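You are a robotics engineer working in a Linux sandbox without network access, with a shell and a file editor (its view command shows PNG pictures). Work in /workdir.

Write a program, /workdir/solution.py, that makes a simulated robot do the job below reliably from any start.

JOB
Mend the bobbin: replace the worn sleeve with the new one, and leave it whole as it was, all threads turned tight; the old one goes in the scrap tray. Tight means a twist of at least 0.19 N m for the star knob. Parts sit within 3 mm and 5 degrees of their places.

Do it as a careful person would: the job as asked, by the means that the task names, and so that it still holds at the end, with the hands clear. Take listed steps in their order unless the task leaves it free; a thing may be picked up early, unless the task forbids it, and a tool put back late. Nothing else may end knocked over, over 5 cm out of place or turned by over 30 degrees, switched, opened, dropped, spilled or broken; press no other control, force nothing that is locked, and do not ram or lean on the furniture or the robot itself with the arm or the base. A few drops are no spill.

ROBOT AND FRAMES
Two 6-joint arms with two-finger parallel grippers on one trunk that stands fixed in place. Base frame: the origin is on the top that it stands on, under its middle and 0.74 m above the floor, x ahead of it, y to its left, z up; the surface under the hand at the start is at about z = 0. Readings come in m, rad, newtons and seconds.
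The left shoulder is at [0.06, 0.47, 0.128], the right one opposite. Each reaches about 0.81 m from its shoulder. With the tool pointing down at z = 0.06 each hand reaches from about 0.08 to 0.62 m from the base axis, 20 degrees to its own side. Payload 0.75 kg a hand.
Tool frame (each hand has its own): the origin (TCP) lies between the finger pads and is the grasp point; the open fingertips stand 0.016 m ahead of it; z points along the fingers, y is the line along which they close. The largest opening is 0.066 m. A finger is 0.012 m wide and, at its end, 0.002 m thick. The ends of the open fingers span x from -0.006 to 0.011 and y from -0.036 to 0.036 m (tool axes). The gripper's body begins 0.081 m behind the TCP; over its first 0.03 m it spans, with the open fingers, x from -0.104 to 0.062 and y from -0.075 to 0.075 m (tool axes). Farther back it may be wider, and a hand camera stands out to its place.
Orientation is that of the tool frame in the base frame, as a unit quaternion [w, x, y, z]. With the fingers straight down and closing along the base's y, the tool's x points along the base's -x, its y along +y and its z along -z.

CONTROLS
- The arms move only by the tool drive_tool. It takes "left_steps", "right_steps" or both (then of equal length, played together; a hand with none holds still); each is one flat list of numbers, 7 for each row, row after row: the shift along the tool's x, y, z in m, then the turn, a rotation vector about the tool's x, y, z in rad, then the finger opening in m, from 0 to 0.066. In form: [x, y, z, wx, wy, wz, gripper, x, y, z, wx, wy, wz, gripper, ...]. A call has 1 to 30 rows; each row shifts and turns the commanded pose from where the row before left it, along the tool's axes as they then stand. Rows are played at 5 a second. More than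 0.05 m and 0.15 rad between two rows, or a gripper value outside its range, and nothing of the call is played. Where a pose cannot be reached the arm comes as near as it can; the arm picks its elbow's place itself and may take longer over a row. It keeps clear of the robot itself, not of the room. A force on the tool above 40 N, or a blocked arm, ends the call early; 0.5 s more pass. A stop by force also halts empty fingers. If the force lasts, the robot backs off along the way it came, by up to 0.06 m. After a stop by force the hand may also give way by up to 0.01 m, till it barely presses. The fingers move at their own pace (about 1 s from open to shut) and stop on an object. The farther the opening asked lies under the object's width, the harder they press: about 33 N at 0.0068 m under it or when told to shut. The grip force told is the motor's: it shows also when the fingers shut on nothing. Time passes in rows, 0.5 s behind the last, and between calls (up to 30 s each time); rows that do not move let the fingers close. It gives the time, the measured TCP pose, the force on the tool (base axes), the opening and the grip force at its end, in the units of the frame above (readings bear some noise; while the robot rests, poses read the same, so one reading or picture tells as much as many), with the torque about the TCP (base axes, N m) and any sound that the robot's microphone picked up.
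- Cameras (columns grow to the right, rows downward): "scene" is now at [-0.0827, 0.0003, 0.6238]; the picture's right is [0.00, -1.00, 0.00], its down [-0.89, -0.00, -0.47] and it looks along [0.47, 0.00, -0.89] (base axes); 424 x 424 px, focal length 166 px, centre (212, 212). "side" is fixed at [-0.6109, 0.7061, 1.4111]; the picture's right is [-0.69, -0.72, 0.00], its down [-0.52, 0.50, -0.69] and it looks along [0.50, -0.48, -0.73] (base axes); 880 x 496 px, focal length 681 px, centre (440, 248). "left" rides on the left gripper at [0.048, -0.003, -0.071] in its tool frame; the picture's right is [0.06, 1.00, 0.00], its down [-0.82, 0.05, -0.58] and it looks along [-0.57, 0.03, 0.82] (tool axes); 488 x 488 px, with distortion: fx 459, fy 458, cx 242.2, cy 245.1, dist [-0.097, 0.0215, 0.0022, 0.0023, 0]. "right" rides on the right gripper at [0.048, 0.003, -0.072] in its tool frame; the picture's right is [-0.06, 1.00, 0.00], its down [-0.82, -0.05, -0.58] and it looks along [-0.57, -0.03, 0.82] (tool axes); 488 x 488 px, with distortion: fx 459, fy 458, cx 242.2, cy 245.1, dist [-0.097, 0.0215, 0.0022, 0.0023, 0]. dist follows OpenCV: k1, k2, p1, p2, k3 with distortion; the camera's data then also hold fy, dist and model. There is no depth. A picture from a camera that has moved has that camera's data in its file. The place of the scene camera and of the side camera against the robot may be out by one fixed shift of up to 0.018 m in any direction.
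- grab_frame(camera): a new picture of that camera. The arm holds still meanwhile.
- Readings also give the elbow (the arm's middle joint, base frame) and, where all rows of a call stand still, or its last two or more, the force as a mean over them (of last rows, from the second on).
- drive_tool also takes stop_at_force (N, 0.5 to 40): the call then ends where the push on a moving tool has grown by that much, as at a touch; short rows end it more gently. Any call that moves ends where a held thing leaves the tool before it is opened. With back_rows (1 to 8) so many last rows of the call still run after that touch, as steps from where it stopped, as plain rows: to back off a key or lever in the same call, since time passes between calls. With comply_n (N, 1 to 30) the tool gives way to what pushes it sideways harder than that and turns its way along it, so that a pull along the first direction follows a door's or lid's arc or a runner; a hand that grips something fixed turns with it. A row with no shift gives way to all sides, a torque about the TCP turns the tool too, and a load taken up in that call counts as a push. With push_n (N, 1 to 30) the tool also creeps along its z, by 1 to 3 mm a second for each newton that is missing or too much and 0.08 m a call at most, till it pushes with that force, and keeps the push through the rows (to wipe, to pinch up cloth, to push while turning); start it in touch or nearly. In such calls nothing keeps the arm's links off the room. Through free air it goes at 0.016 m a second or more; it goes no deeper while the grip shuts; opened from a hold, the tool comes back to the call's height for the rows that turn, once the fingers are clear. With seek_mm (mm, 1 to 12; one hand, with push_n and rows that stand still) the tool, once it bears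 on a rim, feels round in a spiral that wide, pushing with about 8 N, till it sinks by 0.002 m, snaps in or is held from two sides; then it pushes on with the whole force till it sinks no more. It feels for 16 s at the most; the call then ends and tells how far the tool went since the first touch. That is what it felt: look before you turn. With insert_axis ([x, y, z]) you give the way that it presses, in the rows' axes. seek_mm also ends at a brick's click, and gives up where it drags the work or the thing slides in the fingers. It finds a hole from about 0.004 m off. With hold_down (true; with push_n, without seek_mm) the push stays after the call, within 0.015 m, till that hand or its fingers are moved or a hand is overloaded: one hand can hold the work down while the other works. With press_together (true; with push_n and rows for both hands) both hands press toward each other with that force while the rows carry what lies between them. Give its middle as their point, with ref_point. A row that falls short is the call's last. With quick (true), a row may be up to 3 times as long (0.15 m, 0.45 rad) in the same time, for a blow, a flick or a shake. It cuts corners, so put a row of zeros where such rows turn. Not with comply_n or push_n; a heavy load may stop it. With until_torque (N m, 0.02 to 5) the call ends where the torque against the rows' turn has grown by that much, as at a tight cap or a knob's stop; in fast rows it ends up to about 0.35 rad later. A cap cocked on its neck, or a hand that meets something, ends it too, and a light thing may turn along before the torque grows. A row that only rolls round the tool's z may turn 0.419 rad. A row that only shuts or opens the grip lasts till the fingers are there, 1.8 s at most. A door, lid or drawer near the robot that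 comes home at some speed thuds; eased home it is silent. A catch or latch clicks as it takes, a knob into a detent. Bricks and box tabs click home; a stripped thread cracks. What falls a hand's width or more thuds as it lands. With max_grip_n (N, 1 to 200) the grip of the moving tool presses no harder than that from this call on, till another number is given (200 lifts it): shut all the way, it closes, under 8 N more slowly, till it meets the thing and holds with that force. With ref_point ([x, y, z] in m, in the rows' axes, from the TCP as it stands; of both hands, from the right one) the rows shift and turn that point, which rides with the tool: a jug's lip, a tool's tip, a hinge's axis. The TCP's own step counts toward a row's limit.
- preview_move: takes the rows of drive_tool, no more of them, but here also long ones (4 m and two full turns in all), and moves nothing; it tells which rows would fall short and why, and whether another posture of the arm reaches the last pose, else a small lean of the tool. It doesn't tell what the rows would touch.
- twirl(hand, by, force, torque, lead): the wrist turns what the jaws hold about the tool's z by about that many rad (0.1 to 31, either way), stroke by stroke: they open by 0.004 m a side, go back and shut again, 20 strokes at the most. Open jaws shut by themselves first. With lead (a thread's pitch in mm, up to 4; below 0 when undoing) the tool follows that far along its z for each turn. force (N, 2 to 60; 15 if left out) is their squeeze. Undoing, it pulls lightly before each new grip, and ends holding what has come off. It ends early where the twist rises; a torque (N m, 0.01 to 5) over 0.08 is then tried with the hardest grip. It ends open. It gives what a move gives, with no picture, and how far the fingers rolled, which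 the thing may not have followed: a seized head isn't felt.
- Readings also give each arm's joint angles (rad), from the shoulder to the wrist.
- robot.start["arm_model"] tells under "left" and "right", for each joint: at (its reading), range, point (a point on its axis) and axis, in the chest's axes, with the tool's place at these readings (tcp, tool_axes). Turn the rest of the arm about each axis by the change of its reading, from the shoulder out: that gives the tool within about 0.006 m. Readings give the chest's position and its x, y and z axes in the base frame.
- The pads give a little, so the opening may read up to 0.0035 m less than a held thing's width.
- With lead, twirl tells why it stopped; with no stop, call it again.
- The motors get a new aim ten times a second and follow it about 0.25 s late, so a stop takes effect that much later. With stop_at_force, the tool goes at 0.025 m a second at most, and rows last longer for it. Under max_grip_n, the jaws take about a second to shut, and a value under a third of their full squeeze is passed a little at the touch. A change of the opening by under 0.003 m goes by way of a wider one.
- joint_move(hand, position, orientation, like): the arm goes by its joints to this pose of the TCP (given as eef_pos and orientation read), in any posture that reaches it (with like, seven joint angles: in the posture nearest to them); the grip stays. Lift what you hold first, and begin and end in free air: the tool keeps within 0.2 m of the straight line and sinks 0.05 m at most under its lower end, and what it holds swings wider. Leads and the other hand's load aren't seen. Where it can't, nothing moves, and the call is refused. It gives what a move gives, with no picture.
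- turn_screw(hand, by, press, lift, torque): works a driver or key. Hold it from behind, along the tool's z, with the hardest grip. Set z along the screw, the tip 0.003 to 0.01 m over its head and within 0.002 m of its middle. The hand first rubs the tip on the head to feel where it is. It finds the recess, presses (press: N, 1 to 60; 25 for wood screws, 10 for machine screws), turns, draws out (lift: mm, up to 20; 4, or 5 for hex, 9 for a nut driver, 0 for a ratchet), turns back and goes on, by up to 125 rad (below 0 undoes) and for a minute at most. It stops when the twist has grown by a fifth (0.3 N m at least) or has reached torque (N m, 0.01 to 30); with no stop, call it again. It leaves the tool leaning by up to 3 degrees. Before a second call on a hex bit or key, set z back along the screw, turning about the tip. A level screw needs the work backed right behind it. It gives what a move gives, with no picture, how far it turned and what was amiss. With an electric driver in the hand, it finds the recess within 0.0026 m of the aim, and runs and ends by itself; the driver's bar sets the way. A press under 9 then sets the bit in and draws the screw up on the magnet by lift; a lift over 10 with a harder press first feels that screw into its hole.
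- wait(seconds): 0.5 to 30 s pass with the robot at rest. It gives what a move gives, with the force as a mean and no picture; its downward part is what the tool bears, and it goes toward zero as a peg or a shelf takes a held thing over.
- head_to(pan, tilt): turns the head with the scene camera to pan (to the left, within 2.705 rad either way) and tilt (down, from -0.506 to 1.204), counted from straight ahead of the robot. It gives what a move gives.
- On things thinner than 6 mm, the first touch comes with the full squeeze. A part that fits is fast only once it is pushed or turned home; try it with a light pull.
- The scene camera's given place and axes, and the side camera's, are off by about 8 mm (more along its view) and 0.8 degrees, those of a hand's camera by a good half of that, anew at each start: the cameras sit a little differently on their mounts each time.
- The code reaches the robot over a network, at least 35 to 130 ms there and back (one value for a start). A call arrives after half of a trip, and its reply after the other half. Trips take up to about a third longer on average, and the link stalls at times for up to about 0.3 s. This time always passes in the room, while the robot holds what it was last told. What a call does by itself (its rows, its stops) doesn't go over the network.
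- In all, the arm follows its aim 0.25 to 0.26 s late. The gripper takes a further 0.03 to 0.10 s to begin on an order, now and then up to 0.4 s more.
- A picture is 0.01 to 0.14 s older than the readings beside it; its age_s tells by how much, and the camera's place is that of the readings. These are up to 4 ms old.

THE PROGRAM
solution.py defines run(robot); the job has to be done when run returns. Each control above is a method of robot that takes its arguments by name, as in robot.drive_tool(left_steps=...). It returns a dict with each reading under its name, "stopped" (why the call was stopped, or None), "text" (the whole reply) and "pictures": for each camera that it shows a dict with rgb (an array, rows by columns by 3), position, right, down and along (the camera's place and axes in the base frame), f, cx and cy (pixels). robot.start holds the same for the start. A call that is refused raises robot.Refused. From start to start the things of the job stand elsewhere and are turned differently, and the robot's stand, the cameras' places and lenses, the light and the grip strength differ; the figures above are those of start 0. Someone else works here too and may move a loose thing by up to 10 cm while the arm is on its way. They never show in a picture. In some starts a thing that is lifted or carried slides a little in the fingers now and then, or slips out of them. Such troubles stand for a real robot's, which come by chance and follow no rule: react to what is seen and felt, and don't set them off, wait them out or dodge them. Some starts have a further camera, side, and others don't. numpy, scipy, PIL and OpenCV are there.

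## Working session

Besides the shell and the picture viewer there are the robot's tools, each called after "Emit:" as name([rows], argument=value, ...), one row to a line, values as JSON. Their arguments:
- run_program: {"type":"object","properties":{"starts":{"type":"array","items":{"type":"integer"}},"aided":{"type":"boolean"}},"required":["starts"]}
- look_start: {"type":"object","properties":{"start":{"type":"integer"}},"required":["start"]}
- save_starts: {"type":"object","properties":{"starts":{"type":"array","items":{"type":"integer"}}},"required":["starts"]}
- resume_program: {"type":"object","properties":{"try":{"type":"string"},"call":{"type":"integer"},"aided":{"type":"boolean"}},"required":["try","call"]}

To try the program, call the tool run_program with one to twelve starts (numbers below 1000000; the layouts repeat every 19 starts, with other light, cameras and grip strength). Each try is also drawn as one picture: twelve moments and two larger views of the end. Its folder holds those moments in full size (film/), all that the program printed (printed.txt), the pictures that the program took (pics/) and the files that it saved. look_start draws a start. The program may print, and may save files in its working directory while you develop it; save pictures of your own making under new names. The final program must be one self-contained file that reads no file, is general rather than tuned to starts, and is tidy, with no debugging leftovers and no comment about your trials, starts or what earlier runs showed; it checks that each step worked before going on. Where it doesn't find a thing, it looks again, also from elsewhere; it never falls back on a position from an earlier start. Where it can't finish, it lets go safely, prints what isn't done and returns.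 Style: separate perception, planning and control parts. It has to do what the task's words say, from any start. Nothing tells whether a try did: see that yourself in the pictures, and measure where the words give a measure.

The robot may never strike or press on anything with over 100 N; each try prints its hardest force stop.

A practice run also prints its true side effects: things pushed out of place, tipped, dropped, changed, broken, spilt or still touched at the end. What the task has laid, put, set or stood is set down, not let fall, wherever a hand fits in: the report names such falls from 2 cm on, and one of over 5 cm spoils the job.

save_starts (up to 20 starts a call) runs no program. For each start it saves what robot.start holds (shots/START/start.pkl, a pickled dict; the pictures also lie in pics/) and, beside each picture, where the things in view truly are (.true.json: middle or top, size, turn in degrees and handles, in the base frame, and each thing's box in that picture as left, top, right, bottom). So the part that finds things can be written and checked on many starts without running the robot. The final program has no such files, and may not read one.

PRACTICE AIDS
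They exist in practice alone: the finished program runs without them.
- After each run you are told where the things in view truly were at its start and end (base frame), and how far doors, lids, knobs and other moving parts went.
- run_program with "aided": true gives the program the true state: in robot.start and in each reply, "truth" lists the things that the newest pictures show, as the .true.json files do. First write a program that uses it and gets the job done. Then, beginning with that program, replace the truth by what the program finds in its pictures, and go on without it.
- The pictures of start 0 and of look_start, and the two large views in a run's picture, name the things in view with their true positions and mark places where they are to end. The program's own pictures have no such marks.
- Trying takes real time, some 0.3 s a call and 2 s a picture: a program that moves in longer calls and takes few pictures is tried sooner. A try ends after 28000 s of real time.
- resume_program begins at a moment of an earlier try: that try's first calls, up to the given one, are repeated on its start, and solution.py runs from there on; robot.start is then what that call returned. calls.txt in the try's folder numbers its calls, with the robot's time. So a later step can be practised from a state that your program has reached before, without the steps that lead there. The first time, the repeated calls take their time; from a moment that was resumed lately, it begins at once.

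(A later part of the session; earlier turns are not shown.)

```bash
cd /workdir/dev; cat parts/p0_base.py parts/p1_vision.py
```

```text
"""Mends the sanding bobbin: knob off, worn sleeve into the tray, new sleeve on, knob tight.

Perception fits the parts' outlines to the pictures and keeps one Kalman estimate of the parts
and of the arms' own errors. Planning picks postures and ways that keep clear of the room.
Control drives the soft joints. The job ties them together and checks every step.
"""
from collections import Counter
from contextlib import suppress
from functools import partial
from types import SimpleNamespace

import cv2
import numpy as np
from scipy.spatial.transform import Rotation

HANDS = ('left', 'right')
UP = np.array([0.0, 0.0, 1.0])
WIDE_OPEN = 0.066

# Sizes in metres. Each thing's frame lies in the middle of its underside, z up.
PLATE = (0.0504, 0.0655, 0.014)
COLLAR_R, COLLAR_TOP = 0.029, 0.030
DRUM_R, CHAMFER_FOOT, CHAMFER_R, DRUM_TOP = 0.025, 0.116, 0.0228, 0.119
STUD_R, STUD_TIP_R, STUD_TOP = 0.0049, 0.004, 0.133
PITCH, THREAD_START = 0.0015, 0.128
SLEEVE_R, BORE_R, SLEEVE_H = 0.0276, 0.0256, 0.088
FLANGE_R, FLANGE_H = 0.0271, 0.0037
STAR_R, STAR_LOBE, STAR_FOOT, STAR_EDGE, KNOB_H = 0.0201, 0.0019, 0.0205, 0.0298, 0.0329
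TRAY, TRAY_FLOOR = (0.060, 0.075, 0.035), 0.004
CLEATS = (0.073, 0.088, 0.015)
LEAFLET_HALF, LEAFLET_DEPTH, LEAFLET_LEAN, LEAFLET_H = 0.21, 0.193, 0.125, 0.265

TITLE = {'stand': 'bobbin stand', 'tray': 'scrap tray', 'knob': 'star knob', 'worn': 'worn sleeve',
         'new': 'new sleeve'}
MIDDLE = {'stand': 0.0, 'tray': 0.0, 'knob': KNOB_H / 2, 'worn': SLEEVE_H / 2, 'new': SLEEVE_H / 2}


class Trouble(Exception):
    """A step did not work out."""


# =================================================================================================
# Geometry
# =================================================================================================

def frame(turn=np.eye(3), place=(0, 0, 0)):
    pose = np.eye(4)
    pose[:3, :3], pose[:3, 3] = turn, place
    return pose


def shift(x=0.0, y=0.0, z=0.0):
    return frame(place=(x, y, z))


def rot(vector):
    return cv2.Rodrigues(np.asarray(vector, float))[0]


def rotvec(matrix):
    return Rotation.from_matrix(matrix).as_rotvec()


def spin(angle):
    return frame(rot(UP * angle))


def twist(six):
    return frame(rot(six[3:]), six[:3])


def inv(pose):
    return frame(pose[:3, :3].T, -pose[:3, :3].T @ pose[:3, 3])


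def apply(pose, points):
    return points @ pose[:3, :3].T + pose[:3, 3]


def adjoint(pose):
    turn = pose[:3, :3]
    return np.block([[turn, np.cross(pose[:3, 3], turn.T).T], [np.zeros((3, 3)), turn]])


def unit(vectors):
    return vectors / np.maximum(np.linalg.norm(vectors, axis=-1, keepdims=True), 1e-12)


def circle(count):
    angle = np.arange(count) * 2 * np.pi / count
    return np.stack([np.cos(angle), np.sin(angle), 0 * angle], 1)


def lean(pose):
    """The angle between a frame's z axis and its parent's."""
    return np.arccos(np.clip(pose[2, 2], -1, 1))


def heading(pose):
    return np.arctan2(pose[1, 0], pose[0, 0])


def headed(pose, angle):
    """The pose turned about its own z axis so that its x axis heads this way in the room."""
    return pose @ spin(angle - heading(pose))


def wrap(angle):
    return (angle + np.pi) % (2 * np.pi) - np.pi


def axes_frame(columns, place):
    u, _, vt = np.linalg.svd(np.array(columns, float).T)
    return frame(u @ vt, place)


class Chain:
    """The kinematics of one arm."""

    def __init__(self, start, hand):
        model = start['arm_model'][hand]
        chest = axes_frame(start['chest axes'], start['chest position'])
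        self.moving = [i for i, (low, high) in enumerate(model['range']) if high > low]
        self.start = np.array(model['at'])[self.moving]
        self.low, self.high = np.array(model['range'])[self.moving].T
        self.points = apply(chest, np.array(model['point'])[self.moving])
        self.axes = unit(np.array(model['axis'])[self.moving] @ chest[:3, :3].T)
        self.start_tool = chest @ axes_frame(model['tool_axes'], model['tcp'])
        self.shoulder = self.points[1]

    def links(self, joints):
        """The tool's pose, and a point and the direction of each joint's axis."""
        pose, points, axes = np.eye(4), [], []
        for point, axis, angle in zip(self.points, self.axes, joints - self.start):
            points.append(apply(pose, point))
            axes.append(pose[:3, :3] @ axis)
            turn = rot(axis * angle)
            pose = pose @ frame(turn, point - turn @ point)
        return pose @ self.start_tool, np.array(points), np.array(axes)

    def tool(self, joints):
        return self.links(joints)[0]

    def solve(self, goal, seed):
        """The joint angles near the seed that put the tool at the goal, or None."""
        joints = np.array(seed, float)
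        for _ in range(30):
            pose, points, axes = self.links(joints)
            miss = np.r_[goal[:3, 3] - pose[:3, 3], rotvec(goal[:3, :3] @ pose[:3, :3].T)]
            if np.abs(miss).max() < 3e-5:
                return joints
            rates = np.vstack([np.cross(axes, pose[:3, 3] - points).T, axes.T])
            step = np.linalg.solve(rates.T @ rates + 1e-5 * np.eye(6), rates.T @ miss)
            joints = joints + step * min(1, 0.5 / np.abs(step).max())
        return None

    def margin(self, joints):
        """How far a posture is from the joints' ends and from a stretched elbow or wrist."""
        _, points, _ = self.links(joints)
        upper, fore = unit(points[2] - points[1]), unit(points[4] - points[2])
        bend = np.arccos(np.clip(upper @ fore, -1, 1))
        return min((joints - self.low).min(), (self.high - joints).min(), bend - 0.3,
                   joints[4] - 0.15)


# =================================================================================================
# Perception: pictures, outlines and the fit between them
# =================================================================================================

# The kinds of edge, named after the colour inside, and how red, green and blue change outwards.
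BLUE, DARK, RED, TAN, YELLOW, LIGHT, ANY, UNSEEN = 0, 1, 2, 3, 4, 5, 6, -1
CONTRAST = np.array([[1, 0, -1], [0.5, 0.5, 0.5], [-1.4, 1, 0.4], [-1, 0, 1], [-0.5, -0.5, 1],
                     [-0.5, -0.5, -0.5], [0, 0, 0]], np.float32)
DIRECTIONS = circle(12)[:, :2].astype(np.float32)

# One finger in the tool frame: the corners of its tip and the edges that run back from them.
FINGER_TIP = np.array([[-0.0007, 0, 0.016], [0.0092, 0, 0.016], [0.0092, 0.002, 0.016]])
FINGER_EDGE = np.array([[-0.361, 0.1, -1], [0.2, 0.434, -1]])


def edge_answer(change, kind):
    """How well changes of colour suit these kinds of edge."""
    return (change * CONTRAST[kind]).sum(-1) + (kind == ANY) * 0.7 * np.linalg.norm(change, axis=-1)


def edge_strength(answer, colour, half):
    """An answer as a share of a clear edge; half is the contrast that counts half."""
    contrast = (answer.clip(0) / (colour.mean(-1) + 0.25)) ** 2
    return contrast / (contrast + half ** 2)


class View:
    """A picture, freed of lens distortion and colour cast."""

    def __init__(self, picture, camera):
        self.camera = camera
        self.focal = np.array([picture['f'], picture.get('fy', picture['f'])], float)
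        self.centre = np.array([picture['cx'], picture['cy']], float)
        self.given = axes_frame([picture[k] for k in ('right', 'down', 'along')], picture['position'])
        self.raw = np.asarray(picture['rgb']).astype(np.float32)
        self.size = np.array(self.raw.shape[1::-1])
        if 'dist' in picture:
            lens = np.eye(3)
            lens[[0, 1], [0, 1]], lens[:2, 2] = self.focal, self.centre
            maps = cv2.initUndistortRectifyMap(lens, np.array(picture['dist'], float), None, lens,
                                               tuple(self.size.tolist()), cv2.CV_32FC1)
            self.raw = cv2.remap(self.raw, *maps, cv2.INTER_CUBIC, borderMode=cv2.BORDER_REPLICATE)
        light = self.raw.mean(2)
        self.balance(np.median(self.raw[light >= np.percentile(light, 55)], 0))
        self.hidden = np.zeros(light.shape, np.uint8)

    def balance(self, neutral):
        self.rgb = cv2.GaussianBlur(self.raw / np.maximum(neutral, 1).astype(np.float32), (0, 0), 0.7)
        self.slopes, self.edge_maps = [np.gradient(self.rgb, axis=axis) for axis in (1, 0)], {}

    def edge_map(self, kind, direction):
        """The strength of the edges of one kind that face one of the DIRECTIONS."""
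        if (kind, direction) not in self.edge_maps:
            x, y = DIRECTIONS[direction]
            across, along = x * self.slopes[0] + y * self.slopes[1], x * self.slopes[1] - y * self.slopes[0]
            answer = edge_answer(across, kind) - abs(edge_answer(along, kind))
            self.edge_maps[kind, direction] = edge_strength(answer, self.rgb, 0.035).astype(np.float32)
        return self.edge_maps[kind, direction] * (self.hidden == 0)

    def project(self, points):
        return points[..., :2] / np.maximum(points[..., 2:], 1e-3) * self.focal + self.centre

    def sample(self, image, pixels):
        """The image's values at the pixels, and zero outside it."""
        whole = np.round(pixels).astype(int)
        inside = ((whole >= 2) & (whole < self.size - 2)).all(-1)
        whole = np.clip(whole, 0, self.size - 1)
        return (image[whole[..., 1], whole[..., 0]].T * inside.T).T

    def usable(self, pixels):
        return self.sample(self.hidden == 0, pixels)

    def hide_fingers(self, tool, opening):
        """Masks the camera's own fingers; tool is the tool's pose in the camera's frame."""
        self.hidden[:] = 0
        for side in (-1, 1):
            tip = (FINGER_TIP + [0, opening / 2, 0]) * [1, side, 1]
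            back = tip[::2] + FINGER_EDGE * [1, side, 1] * [[0.095], [0.065]]
            corners = self.project(apply(tool, np.vstack([tip, back[::-1]])))
            cv2.fillPoly(self.hidden, [np.round(corners).astype(np.int32)], 1)
        self.hidden = cv2.dilate(self.hidden, np.ones((11, 11), np.uint8))


class Outline:
    """Samples of the edges of one thing as seen from an eye, and the tubes that it fills."""

    def __init__(self, eye):
        self.eye, self.edges, self.tubes = eye, [], []

    def add(self, points, along, outward, kind):
        self.edges.append((points, np.broadcast_to(along, points.shape),
                           np.broadcast_to(outward, points.shape), np.broadcast_to(kind, len(points))))

    def corner(self, points, along, face_a, face_b, kind, crease=UNSEEN):
        """An edge between two faces: a contour where one of them shows, a crease where both do."""
        shown = sum(((self.eye - points) * face).sum(1) > 0 for face in (face_a, face_b))
        self.add(points, along, face_a + face_b, np.array([UNSEEN, kind, crease])[shown])

    def ring(self, radius, z, up, kind, crease=UNSEEN, count=48, inner=False):
        ray = circle(count)
        self.corner(ray * radius + UP * z, np.cross(UP, ray), -ray if inner else ray, UP * up, kind, crease)

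    def sides(self, radius, low, high, kind, count):
        distance = np.hypot(*self.eye[:2])
        heights = low + (high - low) * (np.arange(count) + 0.5) / count
        for side in (-1, 1):
            angle = np.arctan2(self.eye[1], self.eye[0]) + side * np.arccos(min(1, radius / distance))
            ray = np.array([np.cos(angle), np.sin(angle), 0])
            self.add(ray * radius + heights[:, None] * UP, UP, ray,
                     kind if distance > 1.1 * radius else UNSEEN)

    def rectangle(self, half_x, half_y, z, up, kind, count):
        for outward in circle(4):
            along = np.cross(UP, outward)
            spread = np.linspace(-0.92, 0.92, count)[:, None]
            self.corner((outward + along * spread) * [half_x, half_y, 0] + UP * z, along, outward,
                        UP * up, kind)

    def tube(self, radius, low, high, bore=0.0, middle=(0, 0)):
        self.tubes.append((radius - 3e-4, bore + 3e-4 if bore else 0, low, high, np.r_[middle, 0]))

    def hides(self, points):
        """Which of the points lie behind this thing."""
        hit = np.zeros(len(points), bool)
        way = points - self.eye
        rise = np.where(abs(way[:, 2]) < 1e-9, 1e-9, way[:, 2])
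        for radius, bore, low, high, middle in self.tubes:
            eye = self.eye - middle
            ends = np.sort([(low - eye[2]) / rise, (high - eye[2]) / rise], 0).clip(0, 1)
            closest = (-(way[:, :2] @ eye[:2]) / np.maximum((way[:, :2] ** 2).sum(1), 1e-12)).clip(*ends)
            off = np.linalg.norm(eye[:2] + np.vstack([closest, ends])[..., None] * way[:, :2], axis=2)
            hit |= (ends[0] < ends[1]) & (off[0] < radius) & (off[1:].max(0) > bore)
        return hit


def draw_stand(shape):
    shape.rectangle(*PLATE, 1, BLUE, 26)
    shape.ring(COLLAR_R, COLLAR_TOP - 0.0014, 1, ANY, ANY, 40)
    shape.sides(DRUM_R, COLLAR_TOP, CHAMFER_FOOT, DARK, 22)
    ray = circle(40)
    bevel = unit(ray * (DRUM_TOP - CHAMFER_FOOT) + UP * (DRUM_R - CHAMFER_R))
    shape.corner(ray * DRUM_R + UP * CHAMFER_FOOT, np.cross(UP, ray), ray, bevel, DARK)
    shape.corner(ray * CHAMFER_R + UP * DRUM_TOP, np.cross(UP, ray), bevel, UP, DARK)
    shape.sides(STUD_R, DRUM_TOP, STUD_TOP - 0.002, ANY, 6)
    shape.ring(STUD_TIP_R, STUD_TOP, 1, LIGHT, ANY, 32)
    shape.tube(COLLAR_R, COLLAR_TOP - 0.005, COLLAR_TOP - 0.002)
    shape.tube(DRUM_R, COLLAR_TOP, CHAMFER_FOOT)
    shape.tube(CHAMFER_R, CHAMFER_FOOT, DRUM_TOP)
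    shape.tube(STUD_TIP_R, DRUM_TOP, STUD_TOP - 1e-4)


def draw_sleeve(shape, kind):
    shape.sides(SLEEVE_R, 0, SLEEVE_H, kind, 22)
    for z, up in ((0, -1), (SLEEVE_H, 1)):
        shape.ring(SLEEVE_R, z, up, ANY if up > 0 else kind, ANY if kind == RED else UNSEEN)
        shape.ring(BORE_R, z, up, ANY, LIGHT, inner=True)
    shape.tube(SLEEVE_R, 2e-4, SLEEVE_H - 2e-4, BORE_R)


def draw_knob(shape):
    shape.ring(FLANGE_R, FLANGE_H, 1, ANY, LIGHT, 60)
    if shape.eye[2] < 0.005:
        shape.ring(FLANGE_R, 0, -1, ANY, ANY, 60)
    ray = circle(72)
    angle = np.arctan2(ray[:, 1:2], ray[:, :1])
    radius = STAR_R + STAR_LOBE * np.cos(6 * angle)
    along = unit(np.cross(UP, ray) * radius - ray * 6 * STAR_LOBE * np.sin(6 * angle))
    outward = np.cross(along, UP)
    bevel = unit(outward + UP)
    shape.corner(ray * radius + UP * STAR_FOOT, along, outward, -UP, ANY)
    shape.corner(ray * radius + UP * STAR_EDGE, along, outward, bevel, DARK, DARK)
    shape.corner(ray * radius * 0.85 + UP * KNOB_H, along, bevel, UP, DARK)
    shape.tube(FLANGE_R, 1e-4, FLANGE_H - 1e-4)
    shape.tube(STAR_R - STAR_LOBE, STAR_FOOT, STAR_EDGE)
    for lobe in circle(6):
        shape.tube(0.0063, STAR_FOOT, STAR_EDGE, middle=lobe[:2] * (STAR_R + STAR_LOBE - 0.0063))


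def draw_tray(shape):
    shape.rectangle(*TRAY, 1, YELLOW, 26)
    shape.rectangle(*TRAY[:2], 0, -1, YELLOW, 26)


def draw_fingers(shape, opening):
    for side in (-1, 1):
        near, far, rear = (FINGER_TIP + [0, opening / 2, 0]) * [1, side, 1]
        inner, outer = FINGER_EDGE * [1, side, 1]
        for first, span, outward, count in ((near, inner * 0.045, (-1, -side, 0), 24),
                                            (far, near - far, (0, -side, 1), 12),
                                            (rear, outer * 0.018, (1, 0.2 * side, 0.3), 16)):
            part = (np.arange(count)[:, None] + 0.7) / (count + 0.4)
            shape.add(first + part * span, unit(span), np.array(outward, float), DARK)


DRAWINGS = {'stand': draw_stand, 'knob': draw_knob, 'tray': draw_tray,
            'worn': lambda shape: draw_sleeve(shape, TAN), 'new': lambda shape: draw_sleeve(shape, RED)}


class Matcher:
    """Fits the outlines of some things to the edges in a view.

    things maps a name to its pose in the camera's frame and its drawing. Those in names are
    fitted, each by a small twist in its own frame; the others only hide what is behind them.
    The twists are basis @ u, where u has a unit normal prior.
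    """

    def __init__(self, view, things, names, basis):
        self.view, self.things, self.names, self.basis = view, things, names, basis

    def predict(self, u):
        """The visible samples: local point, pixel, outward normal, kind, owner, and pixels moved per unit of u."""
        twists = dict(zip(self.names, (self.basis @ u).reshape(-1, 6)))
        shapes = {}
        for name, (pose, draw) in self.things.items():
            pose = pose @ twist(twists[name]) if name in twists else pose
            shapes[name] = pose, Outline(inv(pose)[:3, 3])
            draw(shapes[name][1])
        parts = []
        for index, name in enumerate(self.names):
            pose, shape = shapes[name]
            local, along, outward, kind = (np.concatenate(column) for column in zip(*shape.edges))
            points, probes = apply(pose, local), apply(pose, local + outward * 2e-4)
            pixel = self.view.project(points)
            normal = unit(self.view.project(apply(pose, local + along * 1e-4)) - pixel)[:, ::-1] * [1, -1]
            normal *= np.where(((self.view.project(probes) - pixel) * normal).sum(1) < 0, -1, 1)[:, None]
            seen = (kind != UNSEEN) & (points[:, 2] > 0.02) & self.view.usable(pixel)
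            for other_pose, other in shapes.values():
                seen[seen] = ~other.hides(apply(inv(other_pose), probes[seen]))
            local, points, normal = local[seen], points[seen], normal[seen]
            slope = normal * self.view.focal / points[:, 2:]
            slope = np.c_[slope, -(slope * points[:, :2]).sum(1) / points[:, 2]] @ pose[:3, :3]
            rates = np.c_[slope, np.cross(local, slope)] @ self.basis[6 * index:6 * index + 6]
            parts.append((local, pixel[seen], normal, kind[seen], np.full(seen.sum(), index), rates))
        return self.gather(parts)

    @staticmethod
    def gather(parts):
        fields = (np.concatenate(column) for column in zip(*parts))
        return SimpleNamespace(**dict(zip(('local', 'pixel', 'normal', 'kind', 'owner', 'rates'), fields)))

    def edges_across(self, samples, reach):
        """Along each sample's normal: the place and strength of the best edges of its kind."""
        steps = np.arange(-reach - 2, reach + 3)
        line = (samples.pixel[:, None] + samples.normal[:, None] * steps[:, None]).astype(np.float32)
        aside = (samples.normal[:, None, ::-1] * [1, -1]).astype(np.float32)
        colour = sum(cv2.remap(self.view.rgb, line + aside * k, None, cv2.INTER_LINEAR,
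                               borderMode=cv2.BORDER_REPLICATE) for k in (-1, 0, 1)) / 3
        answer = edge_answer((colour[:, 2:] - colour[:, :-2]) / 2, samples.kind[:, None])
        before, here, after = answer[:, :-2], answer[:, 1:-1], answer[:, 2:]
        peak = (here > before) & (here >= after) & (here > 0.008) & self.view.usable(line[:, 2:-2])
        place = steps[2:-2] + peak * 0.5 * (before - after) / np.minimum(before - 2 * here + after, -1e-9)
        strength = peak * edge_strength(here, colour[:, 2:-2], 0.035)
        best = np.argsort(-strength, 1)[:, :6]
        return np.take_along_axis(place, best, 1), np.take_along_axis(strength, best, 1)

    def climb(self, samples, reach, widths, prior_offset, steps):
        """Moves each trial step to the nearest best fit, under ever narrower kernels."""
        place, strength = self.edges_across(samples, reach)
        rates, grid = samples.rates, np.arange(-2 * reach, 2 * reach + 1) / 2
        rows, size = np.arange(len(rates)), rates.shape[1]
        products = (rates[:, :, None] * rates[:, None]).reshape(len(rates), -1)
        for width in widths:
            pull = strength[:, None] * np.exp(-0.5 * ((grid[:, None] - place[:, None]) / width) ** 2)
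            score, target = pull.max(2), np.take_along_axis(place, pull.argmax(2), 1)
            variance = (3 * width) ** 2
            for _ in range(4):
                cell = np.round((steps @ rates.T + reach) * 2).astype(int)
                inside = (cell >= 0) & (cell < len(grid))
                cell = cell.clip(0, len(grid) - 1)
                weight = score[rows, cell] * inside
                information = (weight @ products).reshape(-1, size, size) / variance + np.eye(size)
                drive = (weight * target[rows, cell]) @ rates / variance - prior_offset
                steps = np.linalg.solve(information, drive[..., None])[..., 0]
        merit = (weight - 0.3).sum(1) - ((prior_offset + steps) ** 2).sum(1)
        best = merit.argmax()
        return SimpleNamespace(u=prior_offset + steps[best], weight=weight[best], merit=merit[best],
                               information=information[best], samples=samples)

    def refine(self, u):
        """Climbs to the best fit near u."""
        random = np.random.default_rng(0)
        for reach, widths, trials in ((12, (2.5, 1.5, 1), 60), (5, (1,), 0), (5, (0.8,), 0)):
            samples = self.predict(u)
            if len(samples.pixel) < 25:
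                return None
            stiffness = samples.rates.T @ samples.rates / len(samples.rates) / (reach / 5) ** 2
            scatter = np.linalg.cholesky(np.linalg.inv(stiffness + np.eye(len(u))))
            steps = np.vstack([0 * u, random.normal(size=(trials, len(u))) @ scatter.T])
            fit = self.climb(samples, reach, widths, u, steps)
            u = fit.u
        fit.support = fit.weight.mean()
        return fit

    def pixels_at(self, samples, draws):
        """Where the samples lie in the picture under each of many values of u."""
        twists = (draws @ self.basis.T).reshape(len(draws), -1, 6)
        points = np.zeros((len(draws), len(samples.local), 3))
        for index, name in enumerate(self.names):
            own, turns = samples.owner == index, Rotation.from_rotvec(twists[:, index, 3:]).as_matrix()
            moved = samples.local[own] @ turns.transpose(0, 2, 1) + twists[:, index, None, :3]
            points[:, own] = apply(self.things[name][0], moved)
        return self.view.project(points)

    def breed(self, samples, draws, width, random):
        """Evolves draws of u on maps of the edges that are blurred to a width. Gives the best first."""
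        facing = (samples.normal @ DIRECTIONS.T).argmax(1)
        keys, layer = np.unique(np.c_[samples.kind, facing], axis=0, return_inverse=True)
        cell = int(width / 1.5) + 1
        maps = [cv2.dilate(self.view.edge_map(*key), np.ones((2 * cell - 1,) * 2)) for key in keys.tolist()]
        maps = [cv2.GaussianBlur(image[::cell, ::cell], (0, 0), 0.7 * width / cell) for image in maps]
        maps = np.pad(maps, [(0, 0), (1, 1), (1, 1)])

        def cost(draws):
            cells = (self.pixels_at(samples, draws) / cell + 1.5).clip(0, maps.shape[-1] - 1).astype(int)
            return 0.5 * (draws ** 2).sum(1) - maps[layer.ravel(), cells[..., 1], cells[..., 0]].sum(1)

        costs = cost(draws)
        draws, costs = draws[np.argsort(costs)[:200]], np.sort(costs)[:200]
        for _ in range(12):
            apart = random.permutation(draws) - random.permutation(draws)
            offspring = draws + apart * random.uniform(0, 1, (len(draws), 1)) ** 2
            offered = cost(offspring)
            draws, costs = np.where((offered < costs)[:, None], offspring, draws), np.minimum(offered, costs)
        return draws[np.argsort(costs)]

    def search(self, spread):
        """A few unlike values of u that are worth refining, where the prior spreads over many pixels."""
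        random, size = np.random.default_rng(0), self.basis.shape[1]
        probes = random.normal(size=(3, size))
        samples = self.gather([vars(self.predict(u)).values() for u in (np.zeros(size), *probes, *-probes)])
        samples = self.gather([[field[::len(field) // 160 + 1] for field in vars(samples).values()]])
        draws = 1.3 * random.normal(size=(3000, size))
        for width in np.geomspace(np.clip(spread / 5, 1.5, 12), 1, 3):
            draws = self.breed(samples, draws, width, random)
        starts, pixels = [], self.pixels_at(samples, draws)
        while len(draws) and len(starts) < 4:
            starts.append(draws[0])
            unlike = abs(((pixels - pixels[0]) * samples.normal).sum(2)).mean(1) > 1.5
            draws, pixels = draws[unlike], pixels[unlike]
        return starts

    def fit(self):
        start = np.zeros(self.basis.shape[1])
        rates = self.predict(start).rates
        if len(rates) < 25:
            return None
        spread = np.percentile(np.linalg.norm(rates, axis=1), 80)
        starts = [start] + (self.search(spread) if spread > 3 else [])
        return max(filter(None, map(self.refine, starts)), key=lambda fit: fit.merit, default=None)
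```

```bash
cd /workdir/dev; cat parts/p2_belief.py parts/p3_survey.py
```

```text
# =================================================================================================
# Perception: what is believed about the arms and the things
# =================================================================================================

def doubt(across, along, tilt, turn):
    """The covariance of a pose from deviations in metres and degrees, about its z axis and across."""
    return np.diag([across, across, along, *np.radians([tilt, tilt, turn])]) ** 2


def level_doubt(name, pose, *deviations):
    """A doubt about a thing's middle in the room's axes, as a covariance in the thing's own frame."""
    change = adjoint(inv(pose) @ shift(*apply(pose, UP * MIDDLE[name])))
    return change @ doubt(*deviations) @ change.T


class Belief:
    """A Kalman estimate of each arm's joint errors and of the pose of every camera and thing.

    Cameras and things hang from a parent: the room (None), a hand or another thing.
    """

    NAMES = HANDS + ('left eye', 'right eye', 'scene eye') + tuple(DRAWINGS)
    JOINT_ERROR = np.radians([1.2, 1.2, 1.5, 2.5, 2.5, 2.5])
    JOINT_DRIFT = np.radians([0.08, 0.08, 0.1, 0.15, 0.15, 0.2])
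    GRIP_PLAY = np.diag([0.0015, 0.0004, 0.002, *np.radians([1, 3, 1])]) ** 2

    def __init__(self, start):
        self.block = {name: np.s_[6 * i:6 * i + 6] for i, name in enumerate(self.NAMES)}
        self.cov = np.zeros((6 * len(self.NAMES),) * 2)
        self.chain = {hand: Chain(start, hand) for hand in HANDS}
        self.joints = {hand: self.chain[hand].start for hand in HANDS}
        self.error = {hand: np.zeros(6) for hand in HANDS}
        self.opening = {hand: start[hand + '_opening'] for hand in HANDS}
        self.parent, self.local, self.given_mount, self.last_seen = {}, {}, {}, {}
        self.place('scene eye', View(start['pictures']['scene'], 'scene').given, doubt(0.012, 0.015, 0.8, 0.8))
        for hand in HANDS:
            self.loosen(hand, np.diag(self.JOINT_ERROR ** 2))
            self.given_mount[hand] = inv(self.pose(hand)) @ View(start['pictures'][hand], hand).given
            self.place(hand + ' eye', self.given_mount[hand], doubt(0.003, 0.005, 0.4, 0.4), hand)

    def pose(self, name, within=None):
        if within is not None:
            return inv(self.pose(within)) @ self.pose(name)
        if name is None:
            return np.eye(4)
        if name in HANDS:
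            return self.chain[name].tool(self.joints[name] + self.error[name])
        return self.pose(self.parent[name]) @ self.local[name]

    def motion(self, name):
        """How a frame moves in the room for each component of the estimate's error."""
        rates = np.zeros((6, len(self.cov)))
        if name in HANDS:
            _, points, axes = self.chain[name].links(self.joints[name] + self.error[name])
            rates[:, self.block[name]] = np.vstack([np.cross(points, axes).T, axes.T])
        elif name is not None:
            rates = self.motion(self.parent[name])
            rates[:, self.block[name]] = adjoint(self.pose(name))
        return rates

    def sway(self, name, within):
        """The same as seen from another frame, as a twist in the frame's own axes."""
        return adjoint(inv(self.pose(name))) @ (self.motion(name) - self.motion(within))

    def loosen(self, name, cov):
        self.cov[self.block[name], self.block[name]] += cov

    def grip_play(self, name):
        """The doubt about a held thing, which may slide between the pads or swing about them."""
        change = adjoint(inv(self.local[name]))
        return change @ self.GRIP_PLAY @ change.T

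    def place(self, name, pose, cov, parent=None):
        """Forgets all about a thing and starts again from a guess."""
        self.parent[name], self.local[name] = parent, pose
        self.cov[self.block[name]] = self.cov[:, self.block[name]] = 0
        self.loosen(name, cov)

    def attach(self, name, parent, cov):
        """From now on the thing moves with the parent."""
        change = np.eye(len(self.cov))
        change[self.block[name]] = self.sway(name, parent)
        self.local[name], self.parent[name] = self.pose(name, parent), parent
        self.cov = change @ self.cov @ change.T
        self.loosen(name, cov)

    def forget(self, name, note=True):
        """Gives a thing up as lost, and all that hangs from it, noting where it was."""
        for child in self.children(name):
            self.forget(child, note)
        if note:
            self.last_seen[name] = self.pose(name)[:3, 3]
        del self.parent[name], self.local[name]

    def children(self, parent):
        return [name for name in self.things() if self.parent[name] == parent]

    def things(self):
        return [name for name in DRAWINGS if name in self.local]

    def read_tool(self, hand, pose, seed=None):
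        """Takes in where the motors say that the tool is."""
        seed = self.joints[hand] if seed is None else seed
        joints = self.chain[hand].solve(pose, seed)
        joints = seed if joints is None else joints
        moved = np.abs(joints - self.joints[hand])
        share = np.r_[[moved[:5].max()] * 5, moved.max()].clip(0, 0.5) / 0.5
        self.loosen(hand, np.diag(self.JOINT_DRIFT ** 2 * share))
        self.joints[hand] = joints

    def correct(self, rates, expected, change, left):
        """Updates from a quantity whose covariance fell from expected to left as it moved by change."""
        gain = self.cov @ rates.T @ np.linalg.inv(expected)
        self.cov = self.cov - gain @ (expected - left) @ gain.T
        self.cov = (self.cov + self.cov.T) / 2
        step = gain @ change
        for hand in HANDS:
            self.error[hand] = self.error[hand] + step[self.block[hand]]
        for name in self.local:
            self.local[name] = self.local[name] @ twist(step[self.block[name]])

    def require(self, name, within, misfit, deviations):
        """Takes in that misfit(the thing's pose in the other frame) is about zero."""
        pose = self.pose(name, within)
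        slope = np.array([misfit(pose @ twist(step)) - misfit(pose) for step in 1e-5 * np.eye(6)]).T / 1e-5
        rates = slope @ self.sway(name, within)
        expected = rates @ self.cov @ rates.T + np.diag(np.square(deviations))
        self.correct(rates, expected, -misfit(pose), 0 * expected)

    def match(self, view, names, slack):
        """Fits the named things in the view; slack is the error of the drawing itself."""
        eye = view.camera + ' eye'
        things = {name: (self.pose(name, eye), DRAWINGS[name]) for name in self.things()}
        if view.camera in names:
            opening = self.opening[view.camera]
            things = {view.camera: (self.pose(view.camera, eye), lambda shape: draw_fingers(shape, opening))}
        elif view.camera in HANDS:
            view.hide_fingers(self.pose(view.camera, eye), self.opening[view.camera])
        rates = np.vstack([self.sway(name, eye) for name in names])
        expected = rates @ self.cov @ rates.T + np.kron(np.eye(len(names)), slack)
        basis = np.linalg.cholesky(expected)
        fit = Matcher(view, things, names, basis).fit()
        if fit:
            fit.evidence = rates, expected, basis @ fit.u, basis @ np.linalg.inv(fit.information) @ basis.T
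        return fit

    def observe(self, view, *names, jump=None, least=0.35, slack=doubt(2e-4, 2e-4, 0.1, 0.2)):
        """Corrects the estimate from the view. Tells whether the things were there to be seen.

        jump is the covariance of a sudden move that the first of them may have made.
        """
        fit, before = self.match(view, names, slack), self.cov.copy()
        if jump is not None:
            self.loosen(names[0], jump)
            moved = self.match(view, names, slack)
            if moved and moved.support >= least and (not fit or moved.merit > 1.03 * fit.merit + 2):
                fit = moved
            else:
                self.cov = before
        if fit is None or fit.support < least:
            return False
        self.correct(*fit.evidence)
        return True


# =================================================================================================
# Perception: finding things on the table
# =================================================================================================

def resting_poses(name):
    """The ways in which a loose thing may rest, with its middle over the origin."""
    poses = [np.eye(4)]
    if name in ('worn', 'new'):
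        lying = shift(-SLEEVE_H / 2, 0, SLEEVE_R) @ frame(rot([0, np.pi / 2, 0]))
        poses += [spin(angle) @ lying for angle in np.radians(np.arange(0, 180, 20))]
    return poses


class Survey:
    """The table as one camera sees it, with colours taken against the table's own.

    known holds balls (x, y, z, radius) round what is already accounted for.
    """

    def __init__(self, view, eye, known=np.zeros((0, 4))):
        self.view, self.eye = view, eye
        covered = view.hidden.copy()
        for ball in np.c_[apply(inv(eye), known[:, :3]), known[:, 3]]:
            if ball[2] > ball[3] + 0.02:
                radius = view.focal[0] * ball[3] * np.linalg.norm(ball[:3]) / ball[2] ** 2
                cv2.circle(covered, np.round(view.project(ball[:3])).astype(int).tolist(), int(radius) + 1, 1, -1)
        self.open = covered == 0
        grid = np.stack(np.meshgrid(np.arange(0, 0.5, 0.01), np.arange(-0.45, 0.45, 0.01), [0]), -1)
        pixels = self.pixels(grid.reshape(-1, 3))
        colours = view.sample(view.raw, pixels[view.sample(self.open, pixels)])
        if len(colours) > 50:
            view.balance(np.median(colours[colours.mean(1) >= np.percentile(colours.mean(1), 40)], 0))
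        red, green, blue = np.log(np.maximum(view.rgb, 0.03)).transpose(2, 0, 1)
        self.light, self.blueness, self.redness = (red + green + blue) / 3, blue - red, red - green

    def pixels(self, points):
        return self.view.project(apply(inv(self.eye), points))

    def places(self, pixels, height):
        """Where the rays through the pixels meet a level plane."""
        rays = np.c_[(pixels - self.view.centre) / self.view.focal, np.ones(len(pixels))] @ self.eye[:3, :3].T
        return self.eye[:3, 3] + rays * (height - self.eye[2, 3]) / np.minimum(rays[:, 2:], -1e-3)

    def patches(self, mask, height):
        """The places of the mask's connected patches within the arms' reach, the largest first."""
        joined = cv2.morphologyEx(mask.astype(np.uint8), cv2.MORPH_CLOSE, np.ones((3, 3), np.uint8))
        count, labels, stats, _ = cv2.connectedComponentsWithStats(joined)
        smallest = 1.6e-4 * (self.view.focal[0] / (self.eye[2, 3] - height)) ** 2
        found = []
        for label in 1 + np.argsort(-stats[1:, cv2.CC_STAT_AREA]):
            if stats[label, cv2.CC_STAT_AREA] >= smallest:
                places = self.places(np.argwhere(labels == label)[:, ::-1], height)
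                x, y, _ = places.mean(0)
                if -0.1 < x < 0.75 and -0.75 < y < 0.56:
                    found.append(places)
        return found

    def rectangles(self, mask, size):
        """Poses for a flat rectangle of this size, its long side along y."""
        for places in self.patches(mask, size[2]):
            middle, (first, second), angle = cv2.minAreaRect(places[:, :2].astype(np.float32))
            if 0.5 < max(first, second) / size[1] / 2 < 1.5 and min(first, second) > 0.6 * size[0]:
                yield shift(*middle) @ spin(wrap(2 * np.radians(angle + 90 * (first > second))) / 2)

    def guesses(self, name):
        """Rough poses, on the table, of the patches that have the thing's colour."""
        if name == 'stand':
            return list(self.rectangles(self.blueness > 0.3, PLATE))
        if name == 'tray':
            return list(self.rectangles((self.blueness < -0.35) & (self.redness < 0.2), (*TRAY[:2], 0.025)))
        red = (self.redness > 0.35) & (self.blueness < -0.25)
        mask, height = {'new': (red, 0.04), 'worn': ((self.blueness < -0.15) & self.open & ~red, 0.04),
                        'knob': ((self.light < -0.75) & (self.redness < 0.2) & self.open, 0.022)}[name]
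        return [shift(*places.mean(0)[:2]) for places in self.patches(mask, height)
                if np.ptp(places, axis=0).max() < 0.16]

    def on_leaflet(self, pose, leaflet):
        """Whether what seems to stand at the pose is only drawn on the leaflet."""
        if leaflet is None:
            return False
        eye, spot = apply(inv(leaflet), np.array([self.eye[:3, 3], pose[:3, 3] + 0.03 * UP]))
        before, behind = (point @ [LEAFLET_H, 0, -LEAFLET_LEAN] for point in (eye, spot))
        crossing = eye + (spot - eye) * before / (before - behind)
        return behind > -0.003 and abs(crossing[1]) < LEAFLET_HALF

    def leaflet(self):
        """The pose of the middle of the leaflet's front foot, x pointing backwards, or None."""
        paper = (abs(self.blueness - 0.13) < 0.055) & (abs(self.redness + 0.045) < 0.035) & (self.light > -0.1)
        table = (abs(self.blueness) < 0.06) & (abs(self.redness) < 0.05)
        wall = (abs(self.blueness - 0.2) < 0.06) & (abs(self.redness + 0.12) < 0.03)
        evidence = paper - ((table | wall) & (self.light > -0.7)).astype(np.float32)
        evidence = cv2.GaussianBlur(evidence, (0, 0), 1.0)
        patches = self.patches(paper, 0.08)
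        if not patches or len(patches[0]) < 200:
            return None
        side, slope = np.array([0, LEAFLET_HALF, 0]), np.array([LEAFLET_LEAN, 0, LEAFLET_H])
        back = np.array([LEAFLET_DEPTH, 0, 0])
        across, part = np.linspace(-0.95, 0.95, 15)[:, None], np.linspace(0.1, 0.9, 7)[:, None]
        inside = np.vstack([across * side + rise * slope for rise in (0.04, 0.3, 0.6, 0.95)]
                           + [part * way + 0.95 * end for way in (slope, back) for end in (side, -side)])
        outside = np.vstack([across * side - 0.06 * back, part * back + 1.06 * side,
                             part * slope - 1.06 * side])
        best = np.r_[np.median(patches[0], 0)[:2], 0.0]
        for span in (0.24, 0.06, 0.02):
            steps, top = np.linspace(-span, span, 21), (-np.inf, best)
            places = best[:2] + np.stack(np.meshgrid(steps, steps), -1).reshape(-1, 2)
            for angle in best[2] + 3 * steps:
                score = 0
                for points, sign in ((inside, 1), (outside, -1)):
                    pixels = self.pixels(apply(spin(angle), points) + np.c_[places, 0 * places[:, 0]][:, None])
                    score = score + sign * self.view.sample(evidence, pixels).sum(1)
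                if score.max() > top[0]:
                    top = score.max(), np.r_[places[score.argmax()], angle]
            best = top[1]
        return shift(*best[:2]) @ spin(best[2])
```

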